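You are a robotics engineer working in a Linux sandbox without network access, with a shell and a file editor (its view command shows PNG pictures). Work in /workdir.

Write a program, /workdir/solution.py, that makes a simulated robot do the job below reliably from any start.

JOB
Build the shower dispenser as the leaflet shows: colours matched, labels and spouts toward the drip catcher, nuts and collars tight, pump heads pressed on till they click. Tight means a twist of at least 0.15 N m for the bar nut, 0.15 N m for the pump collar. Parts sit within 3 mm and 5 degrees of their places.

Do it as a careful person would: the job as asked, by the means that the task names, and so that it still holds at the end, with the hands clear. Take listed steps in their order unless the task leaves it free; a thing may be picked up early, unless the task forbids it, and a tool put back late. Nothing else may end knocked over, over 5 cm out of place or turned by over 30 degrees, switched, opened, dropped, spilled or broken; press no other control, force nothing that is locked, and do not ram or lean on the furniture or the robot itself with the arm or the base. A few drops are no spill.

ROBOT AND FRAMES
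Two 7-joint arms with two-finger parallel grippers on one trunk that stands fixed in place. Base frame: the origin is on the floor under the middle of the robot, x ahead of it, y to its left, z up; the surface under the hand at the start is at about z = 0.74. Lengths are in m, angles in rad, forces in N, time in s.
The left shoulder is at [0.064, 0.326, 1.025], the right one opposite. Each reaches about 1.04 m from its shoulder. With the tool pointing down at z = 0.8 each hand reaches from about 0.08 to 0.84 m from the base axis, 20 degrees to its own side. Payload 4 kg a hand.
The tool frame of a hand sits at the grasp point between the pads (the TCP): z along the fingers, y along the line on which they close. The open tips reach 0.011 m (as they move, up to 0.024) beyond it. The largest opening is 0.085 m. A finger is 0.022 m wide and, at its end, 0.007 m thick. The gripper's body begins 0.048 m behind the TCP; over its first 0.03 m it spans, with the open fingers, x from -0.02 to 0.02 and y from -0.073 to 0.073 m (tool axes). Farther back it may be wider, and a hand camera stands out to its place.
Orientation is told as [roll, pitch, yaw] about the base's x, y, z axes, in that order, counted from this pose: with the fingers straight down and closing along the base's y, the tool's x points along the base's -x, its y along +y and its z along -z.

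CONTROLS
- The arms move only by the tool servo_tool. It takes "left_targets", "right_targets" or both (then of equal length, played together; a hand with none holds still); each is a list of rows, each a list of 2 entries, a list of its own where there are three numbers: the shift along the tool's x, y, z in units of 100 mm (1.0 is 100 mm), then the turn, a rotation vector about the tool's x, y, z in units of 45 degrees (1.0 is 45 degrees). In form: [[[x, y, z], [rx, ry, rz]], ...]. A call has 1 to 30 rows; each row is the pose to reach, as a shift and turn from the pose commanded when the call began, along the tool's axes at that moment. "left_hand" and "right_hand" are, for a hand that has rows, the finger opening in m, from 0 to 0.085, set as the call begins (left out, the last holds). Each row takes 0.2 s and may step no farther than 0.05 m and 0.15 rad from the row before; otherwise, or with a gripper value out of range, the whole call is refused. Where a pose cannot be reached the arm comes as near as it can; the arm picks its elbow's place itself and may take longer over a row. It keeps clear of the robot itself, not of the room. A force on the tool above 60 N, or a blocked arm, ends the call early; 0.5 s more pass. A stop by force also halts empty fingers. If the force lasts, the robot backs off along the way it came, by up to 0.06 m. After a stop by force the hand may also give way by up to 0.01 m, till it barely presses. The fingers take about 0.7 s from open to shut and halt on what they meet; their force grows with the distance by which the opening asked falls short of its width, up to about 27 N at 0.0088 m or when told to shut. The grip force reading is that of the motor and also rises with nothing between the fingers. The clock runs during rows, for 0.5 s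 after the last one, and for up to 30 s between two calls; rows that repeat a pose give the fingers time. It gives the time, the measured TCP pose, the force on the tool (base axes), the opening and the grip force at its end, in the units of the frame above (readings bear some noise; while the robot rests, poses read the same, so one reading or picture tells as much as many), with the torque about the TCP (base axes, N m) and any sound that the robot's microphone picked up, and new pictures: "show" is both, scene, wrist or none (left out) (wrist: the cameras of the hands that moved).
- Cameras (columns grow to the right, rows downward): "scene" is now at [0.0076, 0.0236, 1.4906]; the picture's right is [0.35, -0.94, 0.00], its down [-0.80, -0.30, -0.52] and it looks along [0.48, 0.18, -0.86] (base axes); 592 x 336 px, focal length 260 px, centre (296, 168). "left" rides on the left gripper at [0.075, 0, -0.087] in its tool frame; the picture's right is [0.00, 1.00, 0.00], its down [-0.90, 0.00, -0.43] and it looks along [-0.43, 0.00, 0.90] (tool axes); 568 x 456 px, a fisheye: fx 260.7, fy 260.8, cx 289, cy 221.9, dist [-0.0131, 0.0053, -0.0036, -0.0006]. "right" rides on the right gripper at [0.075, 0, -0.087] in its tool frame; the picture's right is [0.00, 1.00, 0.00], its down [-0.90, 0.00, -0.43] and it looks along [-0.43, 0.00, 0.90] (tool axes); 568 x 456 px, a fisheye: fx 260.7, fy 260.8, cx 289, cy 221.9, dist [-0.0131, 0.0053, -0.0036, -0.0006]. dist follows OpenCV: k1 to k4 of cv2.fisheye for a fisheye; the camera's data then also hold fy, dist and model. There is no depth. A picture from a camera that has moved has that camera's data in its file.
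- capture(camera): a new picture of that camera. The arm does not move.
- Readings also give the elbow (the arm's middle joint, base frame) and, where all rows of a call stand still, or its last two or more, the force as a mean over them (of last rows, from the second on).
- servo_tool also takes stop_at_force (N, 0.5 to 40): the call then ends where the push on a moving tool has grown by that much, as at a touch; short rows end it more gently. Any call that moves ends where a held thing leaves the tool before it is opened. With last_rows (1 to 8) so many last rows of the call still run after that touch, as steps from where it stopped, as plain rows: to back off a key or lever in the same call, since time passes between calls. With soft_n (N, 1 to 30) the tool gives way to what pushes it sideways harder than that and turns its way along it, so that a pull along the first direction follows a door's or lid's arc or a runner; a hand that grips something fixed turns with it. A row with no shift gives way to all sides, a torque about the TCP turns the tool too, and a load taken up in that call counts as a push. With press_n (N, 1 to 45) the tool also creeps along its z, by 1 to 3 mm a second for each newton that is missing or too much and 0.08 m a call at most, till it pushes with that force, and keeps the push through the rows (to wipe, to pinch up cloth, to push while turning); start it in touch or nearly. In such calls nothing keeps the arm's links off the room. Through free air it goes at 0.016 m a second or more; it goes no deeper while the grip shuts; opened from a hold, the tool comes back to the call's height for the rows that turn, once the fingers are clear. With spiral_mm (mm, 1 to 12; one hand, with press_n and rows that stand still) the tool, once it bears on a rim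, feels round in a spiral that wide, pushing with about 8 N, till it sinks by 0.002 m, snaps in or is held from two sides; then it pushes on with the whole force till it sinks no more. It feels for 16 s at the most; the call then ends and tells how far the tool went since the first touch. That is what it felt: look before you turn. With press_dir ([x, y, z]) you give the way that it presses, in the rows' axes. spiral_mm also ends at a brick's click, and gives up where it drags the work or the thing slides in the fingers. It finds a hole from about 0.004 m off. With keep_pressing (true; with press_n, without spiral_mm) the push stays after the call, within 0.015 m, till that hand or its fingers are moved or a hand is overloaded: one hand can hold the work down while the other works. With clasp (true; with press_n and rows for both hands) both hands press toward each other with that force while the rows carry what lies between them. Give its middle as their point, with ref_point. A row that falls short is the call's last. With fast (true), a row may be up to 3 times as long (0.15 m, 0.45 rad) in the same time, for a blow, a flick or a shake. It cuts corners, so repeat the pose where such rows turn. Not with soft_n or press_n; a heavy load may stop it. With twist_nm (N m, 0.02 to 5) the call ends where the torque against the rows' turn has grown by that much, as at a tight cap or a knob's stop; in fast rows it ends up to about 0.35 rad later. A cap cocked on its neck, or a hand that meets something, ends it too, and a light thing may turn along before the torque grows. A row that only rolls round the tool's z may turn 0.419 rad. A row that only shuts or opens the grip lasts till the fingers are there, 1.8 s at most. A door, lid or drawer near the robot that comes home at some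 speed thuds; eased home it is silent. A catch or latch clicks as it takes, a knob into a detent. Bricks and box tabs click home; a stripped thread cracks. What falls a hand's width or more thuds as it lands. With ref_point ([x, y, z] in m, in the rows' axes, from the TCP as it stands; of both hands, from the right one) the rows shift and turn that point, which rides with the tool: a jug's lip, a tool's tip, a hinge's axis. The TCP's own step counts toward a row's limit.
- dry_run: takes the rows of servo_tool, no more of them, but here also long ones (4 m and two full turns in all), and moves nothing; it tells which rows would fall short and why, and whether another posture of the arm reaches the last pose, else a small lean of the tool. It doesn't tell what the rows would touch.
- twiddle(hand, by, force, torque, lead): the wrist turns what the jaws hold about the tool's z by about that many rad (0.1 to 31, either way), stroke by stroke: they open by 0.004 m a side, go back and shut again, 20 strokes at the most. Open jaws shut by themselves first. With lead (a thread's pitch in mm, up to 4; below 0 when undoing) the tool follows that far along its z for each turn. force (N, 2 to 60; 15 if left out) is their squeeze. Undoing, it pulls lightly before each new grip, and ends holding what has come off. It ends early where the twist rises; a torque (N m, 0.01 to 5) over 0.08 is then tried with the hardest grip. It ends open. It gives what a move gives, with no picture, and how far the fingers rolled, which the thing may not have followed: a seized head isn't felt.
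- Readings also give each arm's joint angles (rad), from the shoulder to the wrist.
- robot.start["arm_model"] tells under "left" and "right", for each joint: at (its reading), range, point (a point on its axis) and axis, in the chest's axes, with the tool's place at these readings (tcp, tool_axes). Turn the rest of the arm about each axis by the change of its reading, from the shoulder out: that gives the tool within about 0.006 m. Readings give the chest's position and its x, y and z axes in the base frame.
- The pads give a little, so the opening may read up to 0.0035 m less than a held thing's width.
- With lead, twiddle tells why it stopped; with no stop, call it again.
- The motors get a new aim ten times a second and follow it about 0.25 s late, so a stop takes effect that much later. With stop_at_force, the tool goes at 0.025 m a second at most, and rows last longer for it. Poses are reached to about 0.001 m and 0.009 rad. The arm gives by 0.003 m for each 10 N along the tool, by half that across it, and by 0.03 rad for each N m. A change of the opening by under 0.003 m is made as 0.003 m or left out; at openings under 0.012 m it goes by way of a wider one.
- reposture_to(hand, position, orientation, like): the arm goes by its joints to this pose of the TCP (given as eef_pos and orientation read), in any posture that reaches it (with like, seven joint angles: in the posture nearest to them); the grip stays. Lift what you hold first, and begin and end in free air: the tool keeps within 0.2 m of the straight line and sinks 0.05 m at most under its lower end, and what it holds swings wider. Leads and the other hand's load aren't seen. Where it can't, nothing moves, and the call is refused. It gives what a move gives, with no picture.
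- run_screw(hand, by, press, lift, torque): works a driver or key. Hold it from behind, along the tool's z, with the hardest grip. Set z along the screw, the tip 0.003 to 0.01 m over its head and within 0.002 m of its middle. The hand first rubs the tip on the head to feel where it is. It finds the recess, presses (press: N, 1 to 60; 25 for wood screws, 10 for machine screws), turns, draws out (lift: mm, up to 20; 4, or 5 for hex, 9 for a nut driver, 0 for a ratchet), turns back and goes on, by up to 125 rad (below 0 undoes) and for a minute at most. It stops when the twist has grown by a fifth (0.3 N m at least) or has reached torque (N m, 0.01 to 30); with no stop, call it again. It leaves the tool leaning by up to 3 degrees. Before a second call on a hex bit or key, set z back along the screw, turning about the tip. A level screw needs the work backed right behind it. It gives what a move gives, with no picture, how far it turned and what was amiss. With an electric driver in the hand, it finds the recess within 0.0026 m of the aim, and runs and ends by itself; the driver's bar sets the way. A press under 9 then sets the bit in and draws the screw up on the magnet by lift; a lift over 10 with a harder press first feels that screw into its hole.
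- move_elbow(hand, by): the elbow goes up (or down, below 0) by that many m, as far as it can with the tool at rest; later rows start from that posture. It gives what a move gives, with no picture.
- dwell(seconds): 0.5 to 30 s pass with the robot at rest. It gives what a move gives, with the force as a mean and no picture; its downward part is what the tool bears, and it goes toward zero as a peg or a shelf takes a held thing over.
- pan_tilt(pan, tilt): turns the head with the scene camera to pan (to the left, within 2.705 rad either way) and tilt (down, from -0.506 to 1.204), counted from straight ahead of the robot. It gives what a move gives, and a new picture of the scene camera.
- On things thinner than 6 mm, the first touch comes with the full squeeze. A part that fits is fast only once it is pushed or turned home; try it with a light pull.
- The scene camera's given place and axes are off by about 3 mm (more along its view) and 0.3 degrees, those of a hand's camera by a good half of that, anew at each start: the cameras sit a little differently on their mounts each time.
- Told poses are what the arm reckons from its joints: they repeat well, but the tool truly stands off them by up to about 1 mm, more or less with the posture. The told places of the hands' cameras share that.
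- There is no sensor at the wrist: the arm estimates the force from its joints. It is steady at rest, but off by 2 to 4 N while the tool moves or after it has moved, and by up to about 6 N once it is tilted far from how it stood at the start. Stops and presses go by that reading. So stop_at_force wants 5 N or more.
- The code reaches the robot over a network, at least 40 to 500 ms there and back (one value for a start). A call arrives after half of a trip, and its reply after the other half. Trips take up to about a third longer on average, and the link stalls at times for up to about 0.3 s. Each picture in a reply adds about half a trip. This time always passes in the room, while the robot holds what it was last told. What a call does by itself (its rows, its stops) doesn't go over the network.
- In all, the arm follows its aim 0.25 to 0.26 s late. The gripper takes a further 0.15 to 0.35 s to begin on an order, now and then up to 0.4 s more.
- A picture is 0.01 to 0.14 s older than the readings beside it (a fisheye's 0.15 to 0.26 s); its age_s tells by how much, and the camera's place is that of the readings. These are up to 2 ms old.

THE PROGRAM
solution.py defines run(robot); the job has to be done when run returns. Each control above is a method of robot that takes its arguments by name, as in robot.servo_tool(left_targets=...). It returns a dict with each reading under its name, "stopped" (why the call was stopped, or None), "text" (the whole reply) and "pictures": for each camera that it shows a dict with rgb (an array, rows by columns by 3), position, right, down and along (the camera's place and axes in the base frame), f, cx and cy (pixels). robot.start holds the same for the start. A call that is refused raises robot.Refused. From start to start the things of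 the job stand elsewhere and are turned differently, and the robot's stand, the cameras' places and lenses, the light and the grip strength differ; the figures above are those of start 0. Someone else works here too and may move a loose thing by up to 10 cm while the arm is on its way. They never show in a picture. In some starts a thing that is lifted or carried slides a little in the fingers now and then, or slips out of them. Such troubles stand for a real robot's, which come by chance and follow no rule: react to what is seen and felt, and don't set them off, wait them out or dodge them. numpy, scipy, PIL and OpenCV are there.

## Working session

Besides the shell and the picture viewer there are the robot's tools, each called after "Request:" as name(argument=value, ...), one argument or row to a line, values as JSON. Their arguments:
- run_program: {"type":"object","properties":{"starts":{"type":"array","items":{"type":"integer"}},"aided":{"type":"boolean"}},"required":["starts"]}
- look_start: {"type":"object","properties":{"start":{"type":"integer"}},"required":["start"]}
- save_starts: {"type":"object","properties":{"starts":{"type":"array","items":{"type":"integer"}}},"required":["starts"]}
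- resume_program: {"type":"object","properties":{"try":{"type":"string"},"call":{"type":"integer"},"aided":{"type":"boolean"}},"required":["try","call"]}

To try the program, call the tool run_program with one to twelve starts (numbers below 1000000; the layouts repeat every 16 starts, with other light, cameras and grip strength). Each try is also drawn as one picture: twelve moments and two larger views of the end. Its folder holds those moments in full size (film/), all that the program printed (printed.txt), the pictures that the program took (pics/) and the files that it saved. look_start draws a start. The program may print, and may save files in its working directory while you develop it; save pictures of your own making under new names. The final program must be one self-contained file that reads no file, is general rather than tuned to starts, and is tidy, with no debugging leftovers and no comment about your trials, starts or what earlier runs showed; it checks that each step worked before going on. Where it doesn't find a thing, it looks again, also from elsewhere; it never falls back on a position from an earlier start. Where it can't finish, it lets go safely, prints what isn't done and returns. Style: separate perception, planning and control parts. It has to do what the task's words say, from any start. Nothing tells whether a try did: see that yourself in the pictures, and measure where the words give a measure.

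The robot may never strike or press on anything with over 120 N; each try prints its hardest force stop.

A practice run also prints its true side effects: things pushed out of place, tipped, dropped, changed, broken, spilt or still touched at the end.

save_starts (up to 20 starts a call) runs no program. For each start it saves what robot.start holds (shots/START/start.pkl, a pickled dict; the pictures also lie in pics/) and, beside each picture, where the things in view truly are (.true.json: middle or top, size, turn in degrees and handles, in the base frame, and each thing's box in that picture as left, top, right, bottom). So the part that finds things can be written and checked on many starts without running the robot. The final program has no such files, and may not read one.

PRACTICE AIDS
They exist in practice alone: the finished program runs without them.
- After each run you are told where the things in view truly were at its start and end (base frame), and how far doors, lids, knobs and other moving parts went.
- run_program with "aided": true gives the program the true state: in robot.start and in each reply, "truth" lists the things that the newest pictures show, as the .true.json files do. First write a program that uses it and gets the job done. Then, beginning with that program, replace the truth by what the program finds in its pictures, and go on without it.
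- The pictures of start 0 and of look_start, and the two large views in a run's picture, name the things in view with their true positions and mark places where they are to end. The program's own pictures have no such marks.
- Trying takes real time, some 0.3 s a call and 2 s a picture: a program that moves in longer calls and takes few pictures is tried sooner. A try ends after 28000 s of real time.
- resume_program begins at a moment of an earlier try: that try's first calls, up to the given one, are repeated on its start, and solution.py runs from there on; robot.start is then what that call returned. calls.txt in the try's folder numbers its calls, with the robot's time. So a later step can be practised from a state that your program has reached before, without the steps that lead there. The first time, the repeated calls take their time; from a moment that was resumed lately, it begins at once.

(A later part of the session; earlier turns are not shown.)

```bash
cd /workdir; cat src/c_perception*
```

```text
# =============================================================================
# Perception: shapes are found by matching their edges in hand camera pictures
# =============================================================================

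SEEN, FOUND = 0.45, 0.55    # least scores: where a thing is expected, and elsewhere


def edge_field(image, valid, faint=1.0):
    """Per pixel: the edge's doubled direction as a vector that is about 1 long
    on the ridge of any edge that is more than faint, and the edge's plain strength."""
    smooth = cv2.GaussianBlur(image, (0, 0), 0.7)
    gx, gy = cv2.Sobel(smooth, -1, 1, 0) / 8, cv2.Sobel(smooth, -1, 0, 1) / 8
    xx, yy, xy = (gx * gx).sum(2), (gy * gy).sum(2), (gx * gy).sum(2)
    grain = np.percentile((xx + yy)[valid], 30) if valid.any() else 1.0
    scale = valid / (cv2.dilate(xx + yy, np.ones((3, 3))) + 5 * grain + faint ** 2)
    return np.dstack([(xx - yy) * scale, 2 * xy * scale, np.sqrt(xx + yy)]).astype(np.float32)


def lookup(image, pixels, interpolation=cv2.INTER_LINEAR):
    pixels = np.atleast_3d(pixels).astype(np.float32)
    return cv2.remap(image, pixels[..., 0], pixels[..., 1], interpolation)


class View:
    """One fisheye picture, with the hand and what it holds masked out."""

    def __init__(self, picture, mount, hand_pose, opening, held=None):
        self.picture, self.hand_pose, self.relief = picture, hand_pose, None
        self.rgb = picture["rgb"].astype(np.float32)
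        self.remount(mount)
        rows, columns = np.indices(self.rgb.shape[:2])
        lens = np.hypot(columns - picture["cx"], rows - picture["cy"]) < 1.03 * picture["f"]
        lens[:3], lens[-3:], lens[:, :3], lens[:, -3:] = False, False, False, False
        gripper = [b for b in hand_blocks(opening) if b.x == 0 and b.top > -0.09]
        self.beside_hand = self.without(lens, gripper, hand_pose)
        self.beside_load = (self.without(self.beside_hand, held[0].blocks, held[1])
                            if held else self.beside_hand)
        self.edges = edge_field(self.rgb, lens)

    def remount(self, mount):
        """Corrects the told camera pose by a shift and a turn in its own frame."""
        told = np.column_stack([self.picture[key] for key in ("right", "down", "along")])
        self.eye = self.picture["position"] + told @ mount[:3]
        self.axes = told @ turned(mount[3:])

    def project(self, points):
        picture = self.picture
        x, y, z = np.moveaxis((points - self.eye) @ self.axes, -1, 0)
        radius = np.hypot(x, y) + 1e-12
        angle = np.arctan2(radius, z)
        gain = angle * np.polyval([*picture["dist"][::-1], 1], angle ** 2) / radius
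        return np.stack([picture["cx"] + picture["f"] * gain * x,
                         picture["cy"] + picture["fy"] * gain * y], -1)

    def without(self, mask, blocks, pose):
        hidden = np.zeros(mask.shape, np.uint8)
        for block in blocks:
            outline = cv2.convexHull(self.project(carry(pose, block.corners())).astype(np.int32))
            cv2.fillConvexPoly(hidden, outline, 1)
        return mask & (cv2.dilate(hidden, np.ones((5, 5))) == 0)

    def ignore(self, things, relief):
        """Masks out the edges of known things, so that they aren't taken for another's,
        and what lies hidden behind them."""
        lines, self.relief = np.zeros(self.beside_load.shape, np.uint8), relief
        for thing in things:
            for shape in [thing.shape.outlined] + ([thing.kind.rescue.solid] if thing.kind.rescue else []):
                edges = shape.look(carry(inverse(thing.pose), self.eye), True)[0]
                half = edges[:, ALONG] * edges[:, SHARE, None] / 2
                ends = carry(thing.pose, np.stack([edges[:, POINT] - half, edges[:, POINT] + half], 1))
                cv2.polylines(lines, np.rint(self.project(ends)).astype(np.int32), False, 1, 2)
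        self.beside_load = self.beside_load & (lines == 0)

    def sees(self, points, in_hand=False):
        mask = self.beside_hand if in_hand else self.beside_load
        pixels = self.project(points).reshape(-1, points.shape[-2], 2)
        shown = lookup(mask.view(np.uint8), pixels, cv2.INTER_NEAREST).reshape(points.shape[:-1]) > 0
        return shown if in_hand or not self.relief else shown & self.relief.shows(points, self.eye)

    def colours(self, points):
        """The colours of those of the points that are in sight."""
        return lookup(self.rgb, self.project(points)[None])[0][self.sees(points)]


class Fit(NamedTuple):
    pose: np.ndarray
    score: float    # about 1 where all edges in sight match, about 0 by chance
    seen: float     # the length of edge in sight, as a share of all in one view


class Trace:
    """The edges of a posed shape that one view should show, and how they move
    in the picture, across themselves, when the shape is nudged."""

    def __init__(self, view, shape, pose, in_hand=False):
        self.view = view
        edges, weights = shape.look(carry(inverse(pose), view.eye), in_hand)
        shown = view.sees(carry(pose, edges[:, POINT]), in_hand) if len(edges) else []
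        self.edges, self.weights = edges[shown], (weights * edges[:, SHARE] / 0.002)[shown]
        self.seen = self.weights.sum() * 0.002 / shape.edge_length
        self.locate(self.edges, pose)

    def locate(self, edges, pose):
        self.points = carry(pose, edges[:, POINT])
        self.pixels = self.view.project(self.points)
        along = self.view.project(self.points + 1e-4 * edges[:, ALONG] @ pose[:3, :3].T) - self.pixels
        self.across = along[:, ::-1] * (1, -1) / np.linalg.norm(along, axis=1, keepdims=True)
        self.lever = self.points - pose[:3, 3]

    def rates(self):
        """Pixels across each edge per unit of twist."""
        moved = self.view.project(self.points + 1e-4 * np.eye(3)[:, None]) - self.pixels
        shift = np.sum(moved * self.across, axis=2).T / 1e-4
        return np.hstack([shift, np.cross(self.lever, shift)])

    def profiles(self, offsets):
        """The evidence of a parallel edge, and its strength, at offsets across."""
        pixels = self.pixels[:, None] + offsets[:, None] * self.across[:, None]
        found = lookup(self.view.edges, pixels, cv2.INTER_CUBIC)
        x, y = self.across[:, :1], self.across[:, 1:]
        return found[..., 0] * (x * x - y * y) + found[..., 1] * 2 * x * y, found[..., 2]

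    def nearest_edges(self, span):
        """The offset of the picture's edge from each sample, and the trust in it."""
        offsets = np.arange(-span - 1, span + 1.01, 0.5)
        evidence, strength = self.profiles(offsets)
        left, middle, right = strength[:, :-2], strength[:, 1:-1], strength[:, 2:]
        merit = (middle >= left) * (middle > right) * np.maximum(evidence[:, 1:-1], 0)
        best = np.argmax(merit * np.sqrt(np.abs(middle)) * np.exp(-(offsets[1:-1] / span) ** 2), axis=1)
        left, middle, right, merit = (a[np.arange(len(best)), best] for a in (left, middle, right, merit))
        between = np.clip((left - right) / (2 * (left - 2 * middle + right) - 1e-6), -1, 1)
        return offsets[1:-1][best] + 0.5 * between, merit


def traces_of(views, shape, pose, in_hand=False):
    traces = [Trace(view, shape, pose, in_hand) for view in views]
    return [trace for trace in traces if len(trace.edges) >= 6]


def fit(views, shape, pose, leeway, in_hand=False):
    """Refines a pose. The rows of leeway are the twists by which it may be off."""
    leeway, amounts = np.asarray(leeway), np.zeros(len(leeway))
    for stage, span in enumerate((None, 2.0, 1.5, 1.5)):
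        now = nudged(pose, amounts @ leeway)
        if stage < 2:
            traces = traces_of(views, shape, now, in_hand)
        if not traces:
            return Fit(pose, 0.0, 0.0)
        for trace in traces:
            trace.locate(trace.edges, now)
        rates = np.vstack([trace.rates() for trace in traces]) @ leeway.T
        weights = np.concatenate([trace.weights for trace in traces])
        if span is None:
            amounts = best_guess(traces, rates, weights)
            continue
        offsets, trust = np.hstack([trace.nearest_edges(span) for trace in traces])
        change = np.zeros_like(amounts)
        for scale in (1.0, 0.6, 0.4, 0.3, 0.3):
            pull = weights * trust / (1 + ((offsets - rates @ change) / scale) ** 2) / 0.5 ** 2
            change = np.linalg.solve(rates.T * pull @ rates + np.eye(len(change)),
                                     rates.T * pull @ offsets - amounts)
        amounts = amounts + change
    evidence = np.concatenate([trace.profiles(np.array([-0.5, 0, 0.5]))[0].max(axis=1)
                               for trace in traces])
    return Fit(nudged(pose, amounts @ leeway), np.average(evidence, weights=weights),
               max(trace.seen for trace in traces))


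def best_guess(traces, rates, weights):
    """Tries poses all over the leeway and returns the one with most evidence."""
    span = int(min(np.abs(rates).sum(axis=1).max() + 1, 24))
    evidence = np.vstack([trace.profiles(np.arange(-span, span + 0.1, 0.5))[0] for trace in traces])
    evidence = cv2.GaussianBlur(evidence, (7, 1), 1.2)
    some = slice(None, None, 1 + len(weights) // 400)
    rates, weights, evidence = rates[some], weights[some], evidence[some]
    best, random = np.zeros(rates.shape[1]), np.random.default_rng(0)
    for spread in (1.0, 0.3, 0.1):
        guesses = best + spread * random.uniform(-1, 1, (1000, len(best)))
        guesses[0] = best
        index = np.clip(np.rint(2 * (guesses @ rates.T + span)), 0, 4 * span).astype(int)
        support = evidence[np.arange(len(weights)), index] @ weights / weights.sum()
        best = guesses[np.argmax(support - 0.01 * (guesses ** 2).sum(axis=1))]
    return best


def sliding(shape, reach, turn=None):
    """The leeway of a thing that lies on a level surface."""
    leeway = np.diag([reach, reach, 0, 0, 0, reach / shape.radius if turn is None else turn])
    return leeway[[0, 1, 5] if shape.period else [0, 1]]


def lying(thing, pose, reach, rise=0.003):
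    """The leeway of a thing whose height is in doubt too; a head may also rock."""
    rocking = [np.r_[0, 0, 0, 0.08 * pose[:3, 0]]] if thing.kind is HEADS else []
    return np.vstack([sliding(thing.shape, reach), [0, 0, rise, 0, 0, 0], *rocking])


def gripped(pose, hand_pose, slide, tilt, play):
    """The leeway of a part between the pads: it may slide and turn on them."""
    x, y, z = hand_pose[:3, :3].T
    pads = carry(hand_pose, (0, 0, 0.015))
    shifts = [np.r_[shift, 0, 0, 0] for shift in (slide * x, 0.0005 * y, slide * z)]
    turns = [np.r_[np.cross(turn, pose[:3, 3] - pads), turn] for turn in (tilt * y, play * x, play * z)]
    return np.array(shifts + turns)


def grip_seen(view, kind, pose):
    """The pose of a held part that was at this pose unless it has slid."""
    shape, hand = kind.held or kind.shape, view.hand_pose
    toward = bearing(carry(inverse(pose), view.eye))
    facing = upright((0, 0, 0), toward - wrap(toward, shape.period) if shape.period else toward)
    pose = pose @ facing
    firm = fit([view], shape, pose, gripped(pose, hand, 0.0005, kind.play, kind.play), in_hand=True)
    steps = gripped(pose, hand, 0.006, 0.09, 0)[[0, 2, 3]]
    slid, downward = [], (-1, 0, 1) if firm.score > 0.6 else range(-1, 5)
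    for counts in product((-1, 0, 1), downward, (-1, 0, 1)):
        start = nudged(pose, counts @ steps)
        found = fit([view], shape, start, gripped(start, hand, 0.0035, 0.05, kind.play), in_hand=True)
        moved = carry(inverse(pose) @ found.pose, [(0, 0, 0), (0, 0, shape.top)]) - [(0, 0, 0), (0, 0, shape.top)]
        slid.append((found.score * min(found.seen / max(firm.seen, 0.01) + 0.2, 1) - 5 * np.abs(moved).max(), found))
    merit, found = max(slid, key=lambda option: option[0])
    best = found if merit > firm.score + 0.06 else firm
    return best._replace(pose=best.pose @ inverse(facing))


def calibrate(views, pose):
    """The camera's true mount and the stand's pose, from views all round its dots."""
    marks = []
    for view in views:
        own = fit([view], DOTS, pose, np.diag([0.008, 0.008, 0.007, 0, 0, 0.03])[[0, 1, 2, 5]])
        if own.score < 0.6:
            return None
        trace = Trace(view, DOTS, own.pose)
        offsets, trust = trace.nearest_edges(2.0)
        marks.append((trace, trace.pixels + offsets[:, None] * trace.across,
                      np.sqrt(trace.weights * trust)))

    def stand_pose(x):
        return nudged(pose, np.array([x[6], x[7], 0, 0, 0, x[8]]))

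    def misfit(x):
        errors = [x[:6] / 0.003]
        for trace, pixels, trust in marks:
            trace.view.remount(x[:6])
            rims = trace.edges[:, POINT] + x[9] * trace.edges[:, OUTWARD]
            model = trace.view.project(carry(stand_pose(x), rims))
            errors.append(trust * np.sum((model - pixels) * trace.across, axis=1) / 0.3)
        return np.concatenate(errors)

    found = least_squares(misfit, np.zeros(10), loss="soft_l1", x_scale=0.001)
    return (found.x[:6], stand_pose(found.x)) if np.median(np.abs(found.fun)) < 1.0 else None


class Plan:
    """Views laid onto level planes over a stretch of the table, for wide searches."""

    def __init__(self, views, low, high, cell=0.0015, steep=4, faint=1.0):
        self.views, self.low = views, np.array(low[:2])
        self.cell, self.steep, self.faint = cell, steep, faint
        self.fields, self.searches = {}, {}
        self.xs, self.ys = (np.arange(low[k], high[k], cell) for k in (0, 1))
        self.size = cv2.getOptimalDFTSize(len(self.ys)), cv2.getOptimalDFTSize(len(self.xs))

    def field(self, z):
        """The spectrum of the mean edge field at a height; steep views count most."""
        key = round(z / 0.002)
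        if key not in self.fields:
            total = np.zeros((len(self.ys), len(self.xs), 3), np.float32)
            for view in self.views:
                height = view.eye[2] - z
                near = [np.flatnonzero(np.abs(axis - view.eye[k]) < height)
                        for k, axis in enumerate((self.xs, self.ys))]
                if min(map(len, near)) < 8:
                    continue
                x, y = np.meshgrid(self.xs[near[0]], self.ys[near[1]])
                points = np.dstack([x, y, np.full_like(x, z)])
                slant = np.hypot(x - view.eye[0], y - view.eye[1]) / height
                valid = view.sees(points) & (slant < 1)
                weight = valid * np.exp(-self.steep * slant ** 2)
                found = edge_field(lookup(view.rgb, view.project(points), cv2.INTER_CUBIC), valid, self.faint)
                found[..., 2] = 1
                total[np.ix_(near[1], near[0])] += found * weight[..., None]
            mean = cv2.GaussianBlur(total[..., :2] / (total[..., 2:] + 0.01), (0, 0), 0.7)
            self.fields[key] = fft2(mean[..., 0] + 1j * mean[..., 1], self.size)
        return self.fields[key]

    def guesses(self, shape, rest):
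        key = shape, rest.tobytes()
        if key not in self.searches:
            self.searches[key] = [pose for _, pose in self.search(shape, rest, shape.period, 8)]
        return self.searches[key]

    def search(self, shape, rest, sweep, count):
        """The likeliest poses of a shape that rests as in the pose rest, slid anywhere
        on the plan and turned by up to sweep, with their scores."""
        edges = shape.look(carry(inverse(rest), UP * 10))[0]
        yaws = np.arange(0, sweep or 1e-9, 3 * self.cell / shape.radius)
        heights = carry(rest, edges[:, POINT])[:, 2]
        levels = np.round(heights / 0.008)
        layers = [(levels == level, self.field(heights[levels == level].mean())) for level in np.unique(levels)]
        size = self.size
        best, best_yaw = np.full(size, -1.0), np.zeros(size)
        for yaw in yaws:
            pose = upright((0, 0, 0), yaw) @ rest
            cells = np.rint(carry(pose, edges[:, POINT]) / self.cell).astype(int)
            along = edges[:, ALONG] @ pose[:3, :3].T
            votes = -np.exp(2j * np.arctan2(along[:, 1], along[:, 0])) * edges[:, SHARE]
            product = 0
            for chosen, transform in layers:
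                stamp = np.zeros(size, np.complex64)
                np.add.at(stamp, (cells[chosen, 1] % size[0], cells[chosen, 0] % size[1]), votes[chosen])
                product = product + transform * np.conj(fft2(stamp))
            score = ifft2(product).real / edges[:, SHARE].sum()
            best_yaw[score > best] = yaw
            best = np.maximum(best, score)
        return [(best[cell], upright(place, best_yaw[cell]) @ rest)
                for cell, place in self.peaks(best, count, 0.01)]

    def knots(self, z, count):
        """The places where edges of all directions crowd together."""
        field = ifft2(self.field(z))
        total, real, imaginary = (cv2.GaussianBlur(part.astype(np.float32), (0, 0), 0.01 / self.cell)
                                  for part in (np.abs(field), field.real, field.imag))
        return [place for _, place in self.peaks(total - np.hypot(real, imaginary), count, 0.025)]

    def peaks(self, scores, count, apart):
        """The cells and places of the highest scores that lie some way apart."""
        scores = scores.copy()
        for _ in range(count):
            row, column = np.unravel_index(np.argmax(scores), self.size)
            yield (row, column), np.r_[self.low + self.cell * np.array([column, row]), 0]
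            cv2.circle(scores, (int(column), int(row)), int(apart / self.cell), -1.0, -1)


def closest_views(views, shape, pose, count=2):
    top = carry(pose, [(0, 0, shape.top)])
    return sorted((view for view in views if view.sees(top)[0]),
                  key=lambda view: spacing(view.eye, top[0]))[:count]


def colour_at(views, pose, radius, height):
    """The name of the colour on a level circle, or None if it is grey."""
    circle = carry(pose, arc([0, 0, height], radius, 0)[:, POINT])
    colours = np.vstack([view.colours(circle) for view in views] + [np.zeros((1, 3))])
    chroma = (colours - colours.min(axis=1, keepdims=True)) / (colours.max(axis=1, keepdims=True) + 20)
    vivid = np.median(chroma[chroma.max(axis=1) >= np.median(chroma.max(axis=1))], axis=0)
    return COLOURS[np.argmax(vivid)] if vivid.max() > 0.15 else None


def has_label(view, pose):
    """Whether the front of the flask is paler than its shoulder, as the label is."""
    def saturation(points):
        colours = view.colours(carry(pose, points))
        return np.median(np.ptp(colours, axis=1) / (colours.max(axis=1) + 5)) if len(colours) else np.nan

    patch = [(x, -0.025, z) for x in np.linspace(-0.014, 0.014, 8) for z in np.linspace(0.03, 0.06, 8)]
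    above_patch = [(x, -0.025, 0.082) for x in np.linspace(-0.014, 0.014, 8)]
    return saturation(patch) < 0.6 * saturation(above_patch)


def sighted(views, thing, pose, reach):
    """The thing's fit near a pose, if it is there and of the right colour."""
    views = closest_views(views, thing.shape, pose)
    found = fit(views, thing.shape, pose, lying(thing, pose, reach))
    if found.score < SEEN or found.seen < 0.2:
        return None
    if thing.colour and colour_at(views, found.pose, *thing.kind.paint) != thing.colour:
        return None
    return found


def levels(kind):
    """A kind's rests, and the same on the bare table."""
    return [*kind.rests, *(frame(UP * (TABLE - TRAY)) @ rest for rest in kind.rests
                           if TABLE < rest[2, 3] < TRAY + 0.003)]


def resting_as(level, pose):
    return upright(at_height(pose[:3, 3], 0), yaw_of(pose)) @ level


def settled(views, thing, pose):
    """The fit of the thing at rest on its tray or else on the table, if the pose is
    about that high."""
    if not thing.kind.rescue:
        return resting_as(thing.kind.rests[0], pose)
    views, rests = closest_views(views, thing.shape, pose), levels(thing.kind)
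    for group in (rests[:len(thing.kind.rests)], rests[len(thing.kind.rests):]):
        if any(-0.0028 < pose[2, 3] - rest[2, 3] < 0.004 for rest in group):
            fits = [fit(views, thing.shape, resting_as(rest, pose), sliding(thing.shape, 0.002))
                    for rest in group if abs(pose[2, 3] - rest[2, 3]) < 0.0065]
            return max(fits, key=lambda found: found.score).pose
    return pose


def seated(views, kind, pose):
    """The fit of a part that was set down at this pose and may have been held up."""
    tilts = [np.r_[0, 0, 0, 0.1 * pose[:3, 0]], np.r_[0, 0, 0, 0.02 * pose[:3, 1]]] if kind.long else []
    fits = [fit(views, kind.shape, nudged(pose, np.r_[UP * rise, 0, 0, 0]),
                np.vstack([sliding(kind.shape, 0.003), [0, 0, 0.004, 0, 0, 0], *tilts]))
            for rise in (0.0, 0.006, 0.012)]
    best = max(fits, key=lambda found: found.score - 5 * abs(found.pose[2, 3] - pose[2, 3]))
    return best if best.score > SEEN and best.seen > 0.15 else None


def overlap(shape, pose, other):
    """Whether the middle of a posed shape falls on another thing."""
    middle = carry(inverse(other.pose) @ pose, (0, 0, shape.top / 2))
    return any(block.margin(middle) < 0.008 or block._replace(holes=()).margin(middle) < 0
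               for block in other.shape.blocks)


def discover(plan, thing, others):
    """The best fit of a thing anywhere on the plan where no other thing is."""
    guesses = [pose for rest in thing.kind.rests for pose in plan.guesses(thing.shape, rest)
               if not any(overlap(thing.shape, pose, other) for other in others)]
    fits = [sighted(plan.views, thing, pose, 0.003) for pose in guesses]
    return max((found for found in fits if found and found.score > FOUND), default=None,
               key=lambda found: found.score - 8 * min(abs(found.pose[2, 3] - level[2, 3])
                                                       for level in levels(thing.kind)))


def postures(rescue, floor):
    """Poses of a part that lies any way up on a floor, but for their yaw."""
    solid = rescue.solid
    for tilt, spin in rescue.lies:
        axes = turned([tilt, 0, 0]) @ turned(UP * spin)
        height = -((solid.hull - solid.middle) @ axes[2]).min()
        if height < 0.07:
            yield frame(UP * (floor + height) - axes @ solid.middle, axes)


def sweep_of(solid, pose):
    """The turn about the vertical after which a posed solid looks the same."""
    return solid.period if abs(pose[2, 2]) > 0.999 else TURN


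def tumbling(solid, pose, reach):
    """The leeway of a thing of which nothing is sure."""
    lever = pose[:3, 3] - carry(pose, solid.middle)
    arms = [np.linalg.norm(np.cross(solid.hull - solid.middle, axis), axis=1).max() for axis in np.eye(3)]
    turns = [axis * min(2.5 * reach / arm, 50 * reach) for axis, arm in zip(pose[:3, :3].T, arms)]
    return np.vstack([np.diag([reach, reach, 2.5 * reach, 0, 0, 0])[:3],
                      *(np.r_[np.cross(turn, lever), turn] for turn in turns[:3 if solid.period else 2])])


def merit_of(found):
    """How much speaks for a fit: a good match counts more where more of it is seen."""
    return (found.score - 0.3) * min(found.seen, 2.0)


def fallen_fit(views, thing, pose):
    """The fit of a fallen thing near a pose, and its merit; no merit if the colour is wrong."""
    solid = thing.kind.rescue.solid
    middle = carry(pose, [solid.middle])
    views = sorted((view for view in views if view.sees(middle, in_hand=True)[0]),
                   key=lambda view: spacing(view.eye, middle[0]))[:4]
    rough = fit(views, solid, pose, tumbling(solid, pose, 0.004)).pose
    found = fit(views, solid, rough, tumbling(solid, rough, 0.002))
    right = not thing.colour or colour_at(views, found.pose, *thing.kind.paint) == thing.colour
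    sunk = max(TABLE - 0.002 - carry(found.pose, solid.hull)[:, 2].min(), 0)
    return right * merit_of(found._replace(score=found.score - 20 * sunk)), found


def matched_guesses(plan, rescue, floors):
    """Poses in which a fallen part's outline matches the plan, the likeliest first."""
    guesses = [guess for floor in floors for rest in postures(rescue, floor)
               for guess in plan.search(rescue.solid, rest, sweep_of(rescue.solid, rest), 8)]
    return [pose for _, pose in sorted(guesses, key=lambda guess: -guess[0])]


def spun_guesses(views, rescue, place):
    """The likeliest of all the poses in which a small part may lie at a place."""
    views, fits = sorted(views, key=lambda view: spacing(view.eye, place))[:2], []
    for rest in postures(rescue, place[2]):
        centred = frame(-at_height(carry(rest, rescue.waists[0]), 0)) @ rest
        for yaw in np.arange(0, sweep_of(rescue.solid, rest) or 0.1, TURN / 12):
            fits.append(fit(views, rescue.solid, upright(at_height(place, 0), yaw) @ centred,
                            np.diag([0.014, 0.014, 0, 0, 0, 0.27])[[0, 1, 5]]))
    return [found.pose for found in sorted(fits, key=lambda found: -merit_of(found))[:4]]


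def fallen_guesses(views, rescue, area, floors, relief, knots):
    """Poses in which a fallen part may lie in an area. A small part is also tried
    every way round at so many knots of unknown edges."""
    plan, poses = Plan(views, *area, cell=0.002, steep=5, faint=10), []
    for place in plan.knots(floors[0] + 0.006, knots) if rescue.small else ():
        poses += spun_guesses(views, rescue, place - UP * relief.over(place[None]))
    return poses + matched_guesses(plan, rescue, floors)


def discover_fallen(views, thing, guesses, possible):
    """The good fits of a fallen thing near the guessed poses, as far as they are
    possible: one for each place, the best first."""
    solid = thing.kind.rescue.solid

    def crowd(pose, poses, within):
        return sum(spacing(carry(pose, solid.middle), carry(other, solid.middle)) < within
                   for other in poses)

    poses, best = [], []
    for pose in guesses:
        if len(poses) < 56 and crowd(pose, poses, 0.015) < 24 and possible(pose):
            poses.append(pose)
    for merit, found in sorted((fallen_fit(views, thing, pose) for pose in poses),
                               key=lambda option: -option[0]):
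        if merit > 0.1 and possible(found.pose) and not crowd(found.pose, [b.pose for b in best], 0.03):
            best.append(found)
    return best


def right_way_up(views, thing, found):
    """The fit itself or its mirror image. In doubt, a part lies as it was set down."""
    def merit(way):
        as_set_down = 0 if thing.strayed else way.pose[:3, 2] @ thing.pose[:3, 2]
        return way.pose[2, 2] if rescue.two_faced else (way.score - 0.4) * way.seen + 0.15 * as_set_down

    rescue = thing.kind.rescue
    flipped = found.pose @ frame(2 * rescue.solid.middle, turned([np.pi, 0, 0]))
    return max(found, fallen_fit(views, thing, flipped)[1], key=merit)


def standing(views, thing, found):
    """The pose of a thing that was found as fallen, if it stands as it should after all."""
    solid, fits = thing.kind.rescue.solid, []
    for level in levels(thing.kind):
        pose = resting_as(level, found.pose)
        if np.abs(carry(pose, solid.hull) - carry(found.pose, solid.hull)).max() < 0.009:
            fits.append(fit(views, solid, pose, sliding(solid, 0.003)))
    best = max(fits, key=lambda level: level.score, default=None)
    return best.pose if best and best.score > found.score - 0.06 else None
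```

```bash
cd /workdir; cat src/d_planning*
```

```text
# =============================================================================
# Planning: where the hand can be, and how to hold a part for its seat
# =============================================================================

TABLE_AREA = np.array([(0.15, -0.45), (0.85, 0.90)])
OVER_LOOSE_THINGS = TABLE + 0.150       # nothing that may have been moved stands as high
ROOMY, TAKING, LEAVING, SNUG = 0.020, 0.012, 0.008, 0.006   # by how much the fingers open round a part
WIDEST = 0.085
SIGHT_LINE = np.linspace(CAMERA, (0, 0, 0.025), 60)


class Load(NamedTuple):
    """A thing in the hand."""
    thing: Thing
    in_tool: np.ndarray
    span: float
    makeshift: bool = False     # whether the grip will only do for setting it aside
    home: np.ndarray = None     # the pose at which it may be put back


class Grasp(NamedTuple):
    cost: float
    load: Load = None           # the thing as it will lie in the hand
    opening: float = None
    blind: bool = False         # whether something hides the thing from the camera

    @property
    def pose(self):
        return self.load.thing.pose @ inverse(self.load.in_tool)


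class Reach:
    """The poses that the arm takes easily, with its elbow up."""

    UPPER_ARM, FOREARM, WRIST = 0.421, 0.314, 0.310

    def __init__(self, shoulder):
        self.shoulder = shoulder
        self.back = np.inf      # the x from which the leaflet's board slopes up

    def middle_yaw(self, position):
        return bearing(position - self.shoulder) + np.pi

    def hand(self, pose):
        return hand_of(pose, self.middle_yaw(pose[:3, 3]))

    def allows(self, hand):
        fingers = hand.pose[:3, 2]
        wrist = hand.position - self.WRIST * fingers
        arm = wrist - self.shoulder
        length, out = np.linalg.norm(arm), np.hypot(*arm[:2])
        if not 0.27 < length < 0.712 or out < 0.12 or fingers[2] > -0.5 or hand.position[0] < 0.16:
            return False
        if wrist[0] + 0.06 > self.back + 0.55 * (wrist[2] - TABLE):
            return False
        rise, gap = np.arctan2(arm[2], out), (self.UPPER_ARM ** 2 - self.FOREARM ** 2) / length
        upper_slope = rise + np.arccos((length + gap) / (2 * self.UPPER_ARM))
        fore_slope = rise - np.arccos((length - gap) / (2 * self.FOREARM))
        forearm = np.cos(fore_slope) * heading(bearing(arm)) + np.sin(fore_slope) * UP
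        return upper_slope < 1.62 and forearm @ fingers > np.cos(1.95)

    def strain(self, hand):
        """Small for an upright hand with the wrist joint in the middle of its range."""
        return (abs(hand.yaw - self.middle_yaw(hand.position)) / np.pi) ** 4 + np.hypot(hand.pitch, hand.roll)


@lru_cache(maxsize=None)
def hand_skin(opening):
    points = np.vstack([block.skin() for block in hand_blocks(opening)])
    return points[points[:, 2] > -0.175]


def bulk(opening, load=None):
    """Points over the hand and its load, in the tool frame."""
    points = hand_skin(round(opening, 3))
    return np.vstack([points, carry(load.in_tool, load.thing.shape.skin)]) if load else points


class Relief:
    """A height map of the known things, grown sideways by several margins."""

    CELL, MARGINS = 0.001, (0.002, 0.005, 0.009, 0.016)

    def __init__(self, things):
        self.low, high = TABLE_AREA
        heights = np.full(np.rint((high - self.low) / self.CELL).astype(int)[::-1], TABLE, np.float32)
        outlines = [carry(thing.pose, block.corners()) for thing in things for block in thing.shape.blocks]
        for corners in sorted(outlines, key=lambda corners: corners[:, 2].max()):
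            cv2.fillConvexPoly(heights, cv2.convexHull(self.cells(corners)), corners[:, 2].max())
        self.heights = heights
        sizes = [1 + 2 * round(margin / self.CELL) for margin in self.MARGINS]
        self.maps = np.dstack([cv2.dilate(heights, cv2.getStructuringElement(cv2.MORPH_ELLIPSE, (n, n)))
                               for n in sizes])

    def cells(self, points):
        return np.rint((points[:, :2] - self.low) / self.CELL).astype(np.int32)

    def over(self, points):
        """How high the points are over what is below them."""
        cells = (points[..., :2] - self.low).reshape(-1, points.shape[-2], 2) / self.CELL
        return points[..., 2] - lookup(self.heights, cells, cv2.INTER_NEAREST).reshape(points.shape[:-1])

    def shows(self, points, eye):
        """Which of the points an eye above can see past the known things."""
        rays = (eye - points) / np.maximum(eye[2] - points[..., 2:], 0.001)
        return np.all([self.over(points + rise * rays) > 0
                       for rise in (0.005, 0.012, 0.025, 0.045, 0.07, 0.095, 0.12)], axis=0)

    def could_bear(self, shape, pose):
        """Whether a shape so posed would neither float nor be sunk in a known thing."""
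        heights = self.over(carry(pose, shape.skin))
        return heights.min() < 0.015 and np.mean(heights < -0.005) < 0.2

    def headroom(self, points, hand):
        """Per point of the tool frame and per margin, the height over what is below."""
        points = carry(hand.pose, points)
        x, y = np.clip(self.cells(points), 0, np.array(self.maps.shape[1::-1]) - 1).T
        return points[:, 2:] - self.maps[y, x]

    def crowding(self, points, hand):
        """0 in the open, more near things, infinite where the hand would touch."""
        inside = (self.headroom(points, hand) < 0).sum(axis=0)
        return np.inf if inside[0] else np.sqrt(inside[1:]) @ (0.15, 0.05, 0.02)

    def clear_height(self, points, hand):
        """The lowest height of the TCP at which the hand is well clear here."""
        return hand.position[2] - self.headroom(points, hand)[:, -1].min() + 0.012

    def cruise_height(self, points, start, goal):
        """The lowest height of the TCP for a safe straight move between two places."""
        ends = np.array([np.r_[hand.position[:2], 0, hand[1:]] for hand in (start, goal)])
        count = 2 + int(np.abs(ends[1] - ends[0]) @ (100, 100, 0, 12, 12, 12))
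        hands = [Hand(row[:3], *row[3:]) for row in np.linspace(*ends, count)]
        return max(max(self.clear_height(points, hand),
                       OVER_LOOSE_THINGS - carry(hand.pose, points)[:, 2].min()) for hand in hands)


def askew(kind, yaw):
    return kind is HEADS and abs(np.cos(yaw)) > 0.1


def grip(kind, yaw, pitch):
    """The tool's pose in a part's frame. A leaning finger is set with its low
    corner near the part's axis, so that the pads cover as much as they can; on a
    head that is taken askew, the fingers keep off the spout."""
    axes = Hand(np.zeros(3), yaw, pitch).pose[:3, :3]
    off_middle = -0.006 * np.clip(pitch / 0.3, -1, 1)
    if askew(kind, yaw):
        off_middle = 0.0065 * np.sign(np.sin(yaw))
    low_corner = 0.011 * abs(np.sin(pitch)) + off_middle * np.sin(pitch)
    height = kind.tips + max(low_corner - kind.dip, 0)
    return frame(UP * height - axes @ (off_middle, 0, tip_reach(kind.span)), axes)


def peek(hand, thing):
    """The hand raised from a grasp till the fingertips are just over the thing."""
    top = carry(thing.pose, thing.shape.hull)[:, 2].max()
    return hand.raised(top + 0.012 - carry(hand.pose, (0, 0, tip_reach(thing.kind.span)))[2])


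def between_pads(planned, reached):
    """A part's pose in the tool frame once the pads have centred and squared it."""
    off = reached @ inverse(planned)
    return frame(off[:3, 3] * (1, 0, 1), turned(turn_of(off[:3, :3]) * (0, 1, 0))) @ planned


def pinch(thing, waist, closing, lean):
    """The tool's pose, leaning about the line on which it closes, with the pads over a
    point of a thing; the thing's width there; and how far the tips reach past the point."""
    extent = np.vstack([block.corners() for block in thing.shape.blocks
                        if block.bottom - 0.011 < waist[2] < block.top + 0.011]) @ closing
    middle = waist + closing * ((extent.min() + extent.max()) / 2 - waist @ closing)
    across, span = thing.pose[:3, :3] @ closing, np.ptp(extent)
    level = Hand(np.zeros(3), bearing(across) - TURN / 4, 0, np.arcsin(np.clip(across[2], -1, 1)))
    axes = level.pose[:3, :3] @ turned([0, lean, 0])
    skin = (thing.shape.skin - middle) @ thing.pose[:3, :3].T @ axes
    depth = min(0.011, skin[np.abs(skin[:, 0]) < 0.011, 2].max() - 0.0007)
    return frame(carry(thing.pose, middle) - axes[:, 2] * (tip_reach(span) - depth), axes), span, depth


class Planner:
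    """Chooses hand poses that are in reach and clear of the known things."""

    LEANS = (0.0, 0.15, 0.3, 0.45, 0.6, 0.75, -0.15, -0.3, -0.45, -0.6, -0.75)
    STEEP_LEANS = (0.0, 0.3, 0.6, 0.87, 1.0, -0.3, -0.58, -0.7)

    def __init__(self, reach, things):
        self.reach, self.things, self.relief = reach, things, Relief(things)
        self.landings = {}

    def cost(self, hand, load, slack):
        """Of coming down to this pose for a part, or going up from it."""
        lowest = carry(hand.pose @ load.in_tool, load.thing.shape.hull)[:, 2].min()
        lifted = hand.raised(max(OVER_LOOSE_THINGS - lowest, load.thing.kind.entry + 0.03))
        if not (self.reach.allows(hand) and self.reach.allows(lifted)):
            return np.inf
        return self.reach.strain(hand) + self.relief.crowding(bulk(min(load.span + slack, WIDEST)), hand)

    def seating(self, load, seat):
        """The cheapest way round to set a load on its seat: (cost, its pose there)."""
        kind = load.thing.kind
        if load.makeshift:
            return np.inf, None
        poses = [seat @ upright((0, 0, 0), k * TURN / kind.seatings) for k in range(kind.seatings)]
        costs = [self.cost(self.reach.hand(pose @ inverse(load.in_tool)), load, LEAVING) for pose in poses]
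        return min(costs), poses[np.argmin(costs)]

    def landing(self, load, places):
        """The cheapest way to set a load aside, as near upright as the grip allows:
        (cost, its pose there)."""
        shape = load.thing.shape
        key = np.rint(carry(load.in_tool, [shape.middle, shape.middle + 0.03 * UP]) / 0.003).tobytes()
        if key not in self.landings:
            self.landings[key] = min(self.set_downs(load, places), key=lambda way: way[0],
                                     default=(np.inf, None))
        return self.landings[key]

    def set_downs(self, load, places):
        """The ways to set a load down. On its side, it has to lie so that it can be stood up."""
        shape = load.thing.shape
        for up in load.thing.kind.rescue.landings:
            x, y, z = load.in_tool[:3, :3] @ up
            pitch = np.arctan2(x, -z)
            if abs(y) > 0.1 or not -0.73 < pitch < 1.02:
                continue
            for place, yaw in product(places, ANY_YAW[::2]):
                tool = Hand(np.zeros(3), yaw, pitch).pose
                foot = carry(tool @ load.in_tool, shape.hull)[:, 2].min()
                fall = max(foot - carry(tool, bulk(load.span))[:, 2].min(), 0)
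                tool[:3, 3] = place - at_height(carry(tool @ load.in_tool, shape.middle), foot - fall)
                hand, pose = self.reach.hand(tool), tool @ load.in_tool
                if fall > 0.007 or self.relief.headroom(carry(load.in_tool, shape.skin),
                                                        hand)[:, 2].min() < 0:
                    continue
                cost = self.cost(hand, load, LEAVING) + 300 * fall + 10 * (1 - up[2])
                if abs(up[2]) < 0.5:
                    righting = Hand(hand.position + 0.01 * UP, bearing(pose[:3, 2]), 1.0)
                    cost += self.cost(self.reach.hand(righting.pose), load, ROOMY)
                yield cost, pose

    def takings(self, thing):
        """The ways to take a thing that stands as it should."""
        kind = thing.kind
        for yaw, lean, station in product(kind.grips, self.LEANS, kind.stations):
            tool = frame((station, 0, 0)) @ grip(kind, yaw, lean)
            hand, load = self.reach.hand(thing.pose @ tool), Load(thing, inverse(tool), kind.span)
            for slack, price in ((TAKING, 0.0), (SNUG, 1.0)):
                cost = self.cost(hand, load, slack) + price
                if np.isfinite(cost):
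                    blind = self.relief.headroom(SIGHT_LINE, peek(hand, thing))[:, 1].min() < 0
                    cost += 2 * abs(lean) + 10 * abs(station) + 1.5 * blind + askew(kind, yaw)
                    yield Grasp(cost, load, kind.span + slack, blind)

    def pinchings(self, thing):
        """The ways to take a thing that lies any way up. The hand is raised off what is
        under it, as long as the pads still cover the thing. Such a grip will do for
        the seat only on a long part that lies level, and on a core, which can't stand."""
        rescue, with_thing = thing.kind.rescue, Relief([*self.things, thing])
        makeshift = not (thing.kind is CORES or (thing.kind.long and tilt_of(thing.pose) < 0.3))
        for (rank, waist), closing in product(enumerate(rescue.waists), rescue.closings):
            slope = abs(thing.pose[2, :3] @ closing)
            for lean, slack in product(self.STEEP_LEANS if slope < 0.55 else (), (ROOMY, TAKING, SNUG)):
                tool, span, depth = pinch(thing, np.array(waist), closing, lean)
                hand, opening = self.reach.hand(tool), min(span + slack, WIDEST)
                rise = max(0.0015 - min(with_thing.headroom(bulk(opening), hand)[:, 0].min(),
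                                        self.relief.headroom(bulk(span), hand)[:, 0].min()), 0)
                cover = depth * np.cos(lean) + 0.011 * abs(np.sin(lean)) - rise
                if cover > 0.0015:
                    hand = hand.raised(rise)
                    load = Load(thing, inverse(hand.pose) @ thing.pose, span, makeshift)
                    cost = (self.cost(hand, load, slack) + 4 * slope + 0.002 / cover + 0.2 * rank
                            + 100 * (ROOMY - slack) + 40 * max(span - thing.kind.span, 0) + 0.5 * (lean < 0))
                    yield Grasp(cost, load, opening)

    def grasp(self, thing, seat, places, shunned=()):
        """The cheapest way to take a thing to its seat or, failing that, to one of the
        places. Hands like the shunned ones have failed before."""
        def price(option):
            return option.cost + sum((option.pose[:3, 1] @ other[:3, 1]) ** 2 * option.pose[:3, 2] @ other[:3, 2]
                                     for other in shunned)

        best = Grasp(np.inf)
        for ways in (self.pinchings,) if thing.fallen else (self.takings, self.pinchings):
            for option in [] if best.load else sorted(ways(thing), key=price):
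                if price(option) >= best.cost - 0.1:
                    break
                onward = np.inf if seat is None else self.seating(option.load, seat)[0]
                if np.isinf(onward) and price(option) + 10 < best.cost:
                    onward = 10 + self.landing(option.load, places)[0]
                if price(option) + onward < best.cost:
                    best = option._replace(cost=price(option) + onward)
        return best

    def vantage(self, hand, point, points, floor=None):
        """A pose, turned like the hand, with the camera over a point or as nearly as
        the arm allows, and as low as is safe; None if there is none."""
        over = at_height(point, 0) - at_height(carry(hand.pose, CAMERA), 0)
        for share in (1.0, 0.6, 0.3, 0.0):
            there = hand.at(hand.position + share * over)
            lowest = (self.relief.cruise_height(points, there, there) if floor is None
                      else max(self.relief.clear_height(points, there), floor))
            for rise in (0.0, 0.03, 0.06):
                if self.reach.allows(there.at_height(lowest + rise)):
                    return there.at_height(lowest + rise)
        return None

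    def overlook(self, point, points, floor=None, yaw=None):
        """A vantage over a point, leaning if the point is too far for an upright hand."""
        middle = self.reach.middle_yaw(point)
        yaw = middle if yaw is None else middle + wrap(yaw - middle)
        hands = [self.vantage(Hand(point, yaw, lean), point, points, floor) for lean in self.LEANS]
        return min((hand for hand in hands if hand), default=None,
                   key=lambda hand: abs(hand.pitch) + 10 * spacing(carry(hand.pose, CAMERA), point))


def survey_hands(shift):
    """Poses from which the camera sees the whole table, in a loop."""
    places = [(0.36, 0.72), (0.37, 0.50), (0.39, 0.28), (0.36, 0.06), (0.36, -0.16)]
    places += [(0.52, y) for y in (-0.08, 0.12, 0.32, 0.52, 0.72)]
    return [Hand(np.array([x + shift[0], y + shift[1], 1.02]), TURN / 4) for x, y in places]


def places_over(low, high):
    """Places all over an area, in rows there and back."""
    xs, ys = (np.linspace(low[k] + 0.07, high[k] - 0.07, int(0.5 + (high[k] - low[k]) / 0.125) or 1)
              for k in (0, 1))
    return [np.array([x, y, TABLE]) for k, x in enumerate(xs) for y in ys[::(-1) ** k]]


def places_round(reach, centre, radius):
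    """Places on those sides of a point from which the camera can look back at it."""
    return [centre + radius * heading(reach.middle_yaw(centre) + k * TURN / 4) for k in (1, 2, 3)]


def calibration_hands(reach, stand):
    """High and low poses for the open hand, with the camera all round the stand."""
    centre, along = stand[:3, 3], stand[:3, 0]
    middle = reach.middle_yaw(centre)
    across = middle + wrap(yaw_of(stand) + TURN / 4 - middle, np.pi)
    diagonals = middle + wrap(yaw_of(stand) - middle, TURN / 4) + (np.arange(4) - 1.5) * TURN / 4
    high = [Hand(centre + side * 0.08 * along + 0.06 * heading(across) + 0.17 * UP, across)
            for side in (-1, 1)]
    high += [Hand(centre + 0.21 * UP, yaw) for yaw in diagonals]
    return ([hand for hand in high if reach.allows(hand)],
            [Hand(centre + 0.07 * UP, yaw) for yaw in diagonals[::-1]])


class Scene:
    """What is known of the things on the table. A thing that is in the hand, or
    hasn't been found, has no pose."""

    def __init__(self, reach):
        self.reach = reach
        self.stand, self.rack = Thing(STANDS), Thing(RACKS)
        self.loose = [Thing(BARS), Thing(CATCHERS),
                      *(Thing(kind, colour) for kind in (FLASKS, RINGS) for colour in COLOURS),
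                      *(Thing(kind) for kind in [COLLARS] * 3 + [HEADS] * 3 + [NUTS] * 2)]
        self.trays = Thing(SQUARE_TRAYS), Thing(WIDE_TRAYS)

    def unpack_rack(self):
        self.rack.shape = RACK
        self.loose += [Thing(CORES, pose=self.rack.pose @ frame(hole)) for hole in RACK_HOLES]

    def fitted(self, part, step):
        self.loose.remove(part)
        self.stand.shape = self.stand.shape.with_parts([(part.shape, step.seat)])

    def known(self, but=None):
        return [thing for thing in (self.stand, self.rack, *self.loose)
                if thing.pose is not None and thing is not but]

    def planner(self, but=None):
        return Planner(self.reach, self.known(but) + [tray for tray in self.trays if tray.pose is not None])

    def bounds(self):
        """The stretch of the table on which a fallen part may come to lie."""
        corners = np.vstack([carry(thing.pose, thing.shape.hull) for thing in self.planner().things
                             if not thing.kind.rescue])
        low, high = corners[:, :2].min(axis=0), corners[:, :2].max(axis=0)
        return np.clip([low - (0.09, 0.15), high + (0.03, 0.15)], *TABLE_AREA)

    def gap(self, point, thing):
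        """How far a point is from a thing, seen from above."""
        return np.hypot(*(carry(thing.pose, thing.shape.skin) - point)[:, :2].T).min()

    def places(self, but=None):
        """The roomiest places for setting a thing aside: on the square tray, away from
        the bar's supports, and on the table beside it, away from the stand."""
        tray = self.trays[0]
        if tray.pose is None:
            return []
        pose = upright(tray.position + 0.001 * UP, wrap(yaw_of(tray.pose), TURN / 4))
        away = np.sign(tray.position[1] - self.stand.position[1])
        on_tray = carry(pose, list(product((-0.015, 0.03, 0.075), np.linspace(-0.07, 0.07, 5), [TRAY - TABLE])))
        room = [min(self.gap(place, thing) for thing in self.known(but)) for place in on_tray]
        roomy = [on_tray[k] for k in np.argsort(room)[-5:] if room[k] > 0.055]
        return [*roomy, *carry(pose, [(x, 0.21 * away, 0) for x in (-0.04, 0.03)])]

    def seat(self, step):
        return self.stand.pose @ frame(step.seat)

    def start(self, step):
        """The pose from which the step's part is screwed or pressed on, or its seat."""
        return self.seat(step) @ frame(UP * step.kind.drive)

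    def sits(self, part, step, raised=0.0):
        """Whether a part is on its seat, or above it by no more than it may be raised."""
        off = inverse(self.seat(step)) @ part.pose
        period, hull = part.shape.period, part.shape.hull
        rise = (carry(off, hull) - hull)[:, 2].max()
        return (np.hypot(*off[:2, 3]) < 0.0035 and rise < raised + 0.0033
                and (not period or abs(wrap(yaw_of(off), period)) < 0.07))
```

```bash
cd /workdir; cat src/e_control*
```

```text
# =============================================================================
# Control
# =============================================================================

TOUCHED, LOST_HOLD = "force on the tool changed", "left the tool"     # in the robot's replies
FELL_SHORT = "the arm fell short"


class Setback(Exception):
    """Something didn't go as planned, and the step has to be tried afresh."""


class OutOfReach(Setback):
    """The arm doesn't get to a pose."""


class Impasse(Setback):
    """A setback that another try wouldn't get round."""


class Arm:
    """Moves one hand through absolute poses by way of the relative servo rows."""

    STEP, SWING = 0.04, 0.135                           # most per row
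    SCATTER = np.diag([0.0005] * 3 + [0.004] * 3) ** 2  # of reached about commanded poses
    DRIFT = np.diag([0.00012] * 3 + [0.0003] * 3) ** 2

    def __init__(self, robot, side):
        self.robot, self.side = robot, side
        self.shoulder = np.add(robot.start["chest position"],
                               at_height(robot.start["arm_model"][side]["point"][0], 0))
        self.clicks = 0
        self.read(robot.start)
        self.resume()

    def read(self, reply, yaw_near=None):
        """Takes in a reply. The whole turns of the yaw follow from the wrist joint."""
        self.reply = reply
        self.clicks += any(sound in str(reply.get("heard")) for sound in ("snap", "click"))
        self.joints = reply[f"{self.side}_joint angles"]
        self.width = reply[f"{self.side}_grip_width"]
        self.force = np.array(reply[f"{self.side}_ft_force"])
        position = np.array(reply[f"{self.side}_eef_pos"])
        roll, pitch, yaw = reply[f"{self.side}_orientation"]
        if yaw_near is None:
            yaw_near = bearing(position - self.shoulder) + np.pi - self.joints[6]
        self.hand = Hand(position, yaw_near + wrap(yaw - yaw_near), pitch, roll)

    def resume(self):
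        """After a call that steers by itself, rows count from where the hand is."""
        self.commanded, self.doubt = self.hand, self.SCATTER.copy()

    def move(self, goal=None, opening=None, step=STEP, hold=0, **options):
        """Goes straight to the goal. Returns why it was stopped, or None."""
        goal = self.commanded if goal is None else goal
        while True:
            start = np.r_[self.commanded.position, self.commanded[1:]]
            change = np.r_[goal.position, goal[1:]] - start
            count = int(np.ceil(max(np.linalg.norm(change[:3]) / step,
                                    np.abs(change[3:]).sum() / self.SWING, 1e-9)))
            last = count + hold <= 30
            shares = np.minimum(np.arange(1, (count + hold if last else 20) + 1) / count, 1)
            path = [Hand(p[:3], *p[3:]) for p in start + shares[:, None] * change]
            asked = {key: value for key, value in options.items() if last or key != "show"}
            if opening is not None:
                asked[f"{self.side}_hand"], opening = float(opening), None
            stopped = self.follow(path, asked)
            if stopped or last:
                return stopped

    def follow(self, path, options):
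        before, to_tool = self.commanded, inverse(self.commanded.pose)
        rows = [[list(step[:3, 3] / 0.1), list(turn_of(step[:3, :3]) / (np.pi / 4))]
                for step in (to_tool @ hand.pose for hand in path)]
        reply = self.robot.servo_tool(**{f"{self.side}_targets": rows}, **options)
        goal, stopped = path[-1], reply["stopped"]
        self.read(reply, None if stopped and self.side == "left" else goal.yaw)
        travel, miss = goal.position - before.position, self.hand.position - goal.position
        if stopped and TOUCHED in stopped and travel.any():
            line = travel / np.linalg.norm(travel)
            self.commanded = goal.at(goal.position + line * (miss @ line))
        elif stopped or "press_n" in options:
            self.resume()
        elif np.linalg.norm(miss) > 0.012:
            self.resume()
            return FELL_SHORT
        else:
            self.commanded = goal
            if np.linalg.norm(travel) > 0.008 and "stop_at_force" not in options:
                self.reckon(travel)
        return stopped

    def reckon(self, travel):
        """A Kalman step on the commanded pose, which the robot doesn't tell."""
        lever = np.eye(6)
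        lever[:3, 3:] = np.cross(np.eye(3), travel).T
        doubt = lever @ self.doubt @ lever.T + self.DRIFT
        gain = doubt @ np.linalg.inv(doubt + self.SCATTER)
        told, seen = self.commanded.pose, self.hand.pose
        error = np.r_[seen[:3, 3] - told[:3, 3], turn_of(seen[:3, :3] @ told[:3, :3].T)]
        self.commanded = hand_of(nudged(told, gain @ error), self.commanded.yaw)
        self.doubt = doubt - gain @ doubt

    def lower(self, goal, force, step=0.004):
        """Feels its way down to a goal. Returns how far above it the hand ends.
        A stop that comes with headway is tried again, as the force reading drifts."""
        for _ in range(8):
            before = self.hand.position[2]
            stopped = self.move(goal, step=step, stop_at_force=force)
            if TOUCHED not in (stopped or "") or before - self.hand.position[2] < 0.001:
                break
        return self.hand.position[2] - goal.position[2]

    def feel_round(self, force, width_mm):
        """Presses down and spirals till the load sinks."""
        down = self.commanded.pose[:3, :3].T @ -UP
        self.move(hold=1, press_n=force, spiral_mm=width_mm, press_dir=list(down))

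    def press_till_click(self, goal, depths):
        """Pushes by aiming ever deeper under a goal; the arm's give sets the force."""
        before = self.clicks
        for depth in depths:
            if self.clicks == before:
                self.move(goal.raised(-depth), step=0.001, hold=1)

    def screw(self, by, lead, torque):
        """Turns what is between the jaws, by up to an angle. Returns the angle rolled,
        and whether the twist rose to the torque."""
        rolled, stopped = 0.0, ""
        for _ in range(8):
            turn = np.copysign(min(abs(by) - rolled, 31), by)
            self.read(self.robot.twiddle(hand=self.side, by=turn, force=15, torque=torque, lead=lead * 1000))
            rolled += abs(self.reply.get("fingers rolled", 0.0))
            stopped = self.reply["stopped"] or ""
            if rolled > abs(by) - 1 or "rose to the torque" in stopped or "off" in stopped.split():
                break
        self.resume()
        return rolled, "rose to the torque" in stopped

    def tangled(self):
        return self.joints[1] < 0 or max(abs(self.joints[0]), abs(self.joints[2])) > 1.7

    def unwind(self):
        """Brings the arm into the posture that Reach reckons with."""
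        self.read(self.robot.reposture_to(
            hand=self.side, position=[0.45, 0.3, 1.1], orientation=[0, 0, 0],
            like=[-0.2, 0.3, -0.4, 1.4, 0.15, 1.45, 2.8]))
        self.resume()
```

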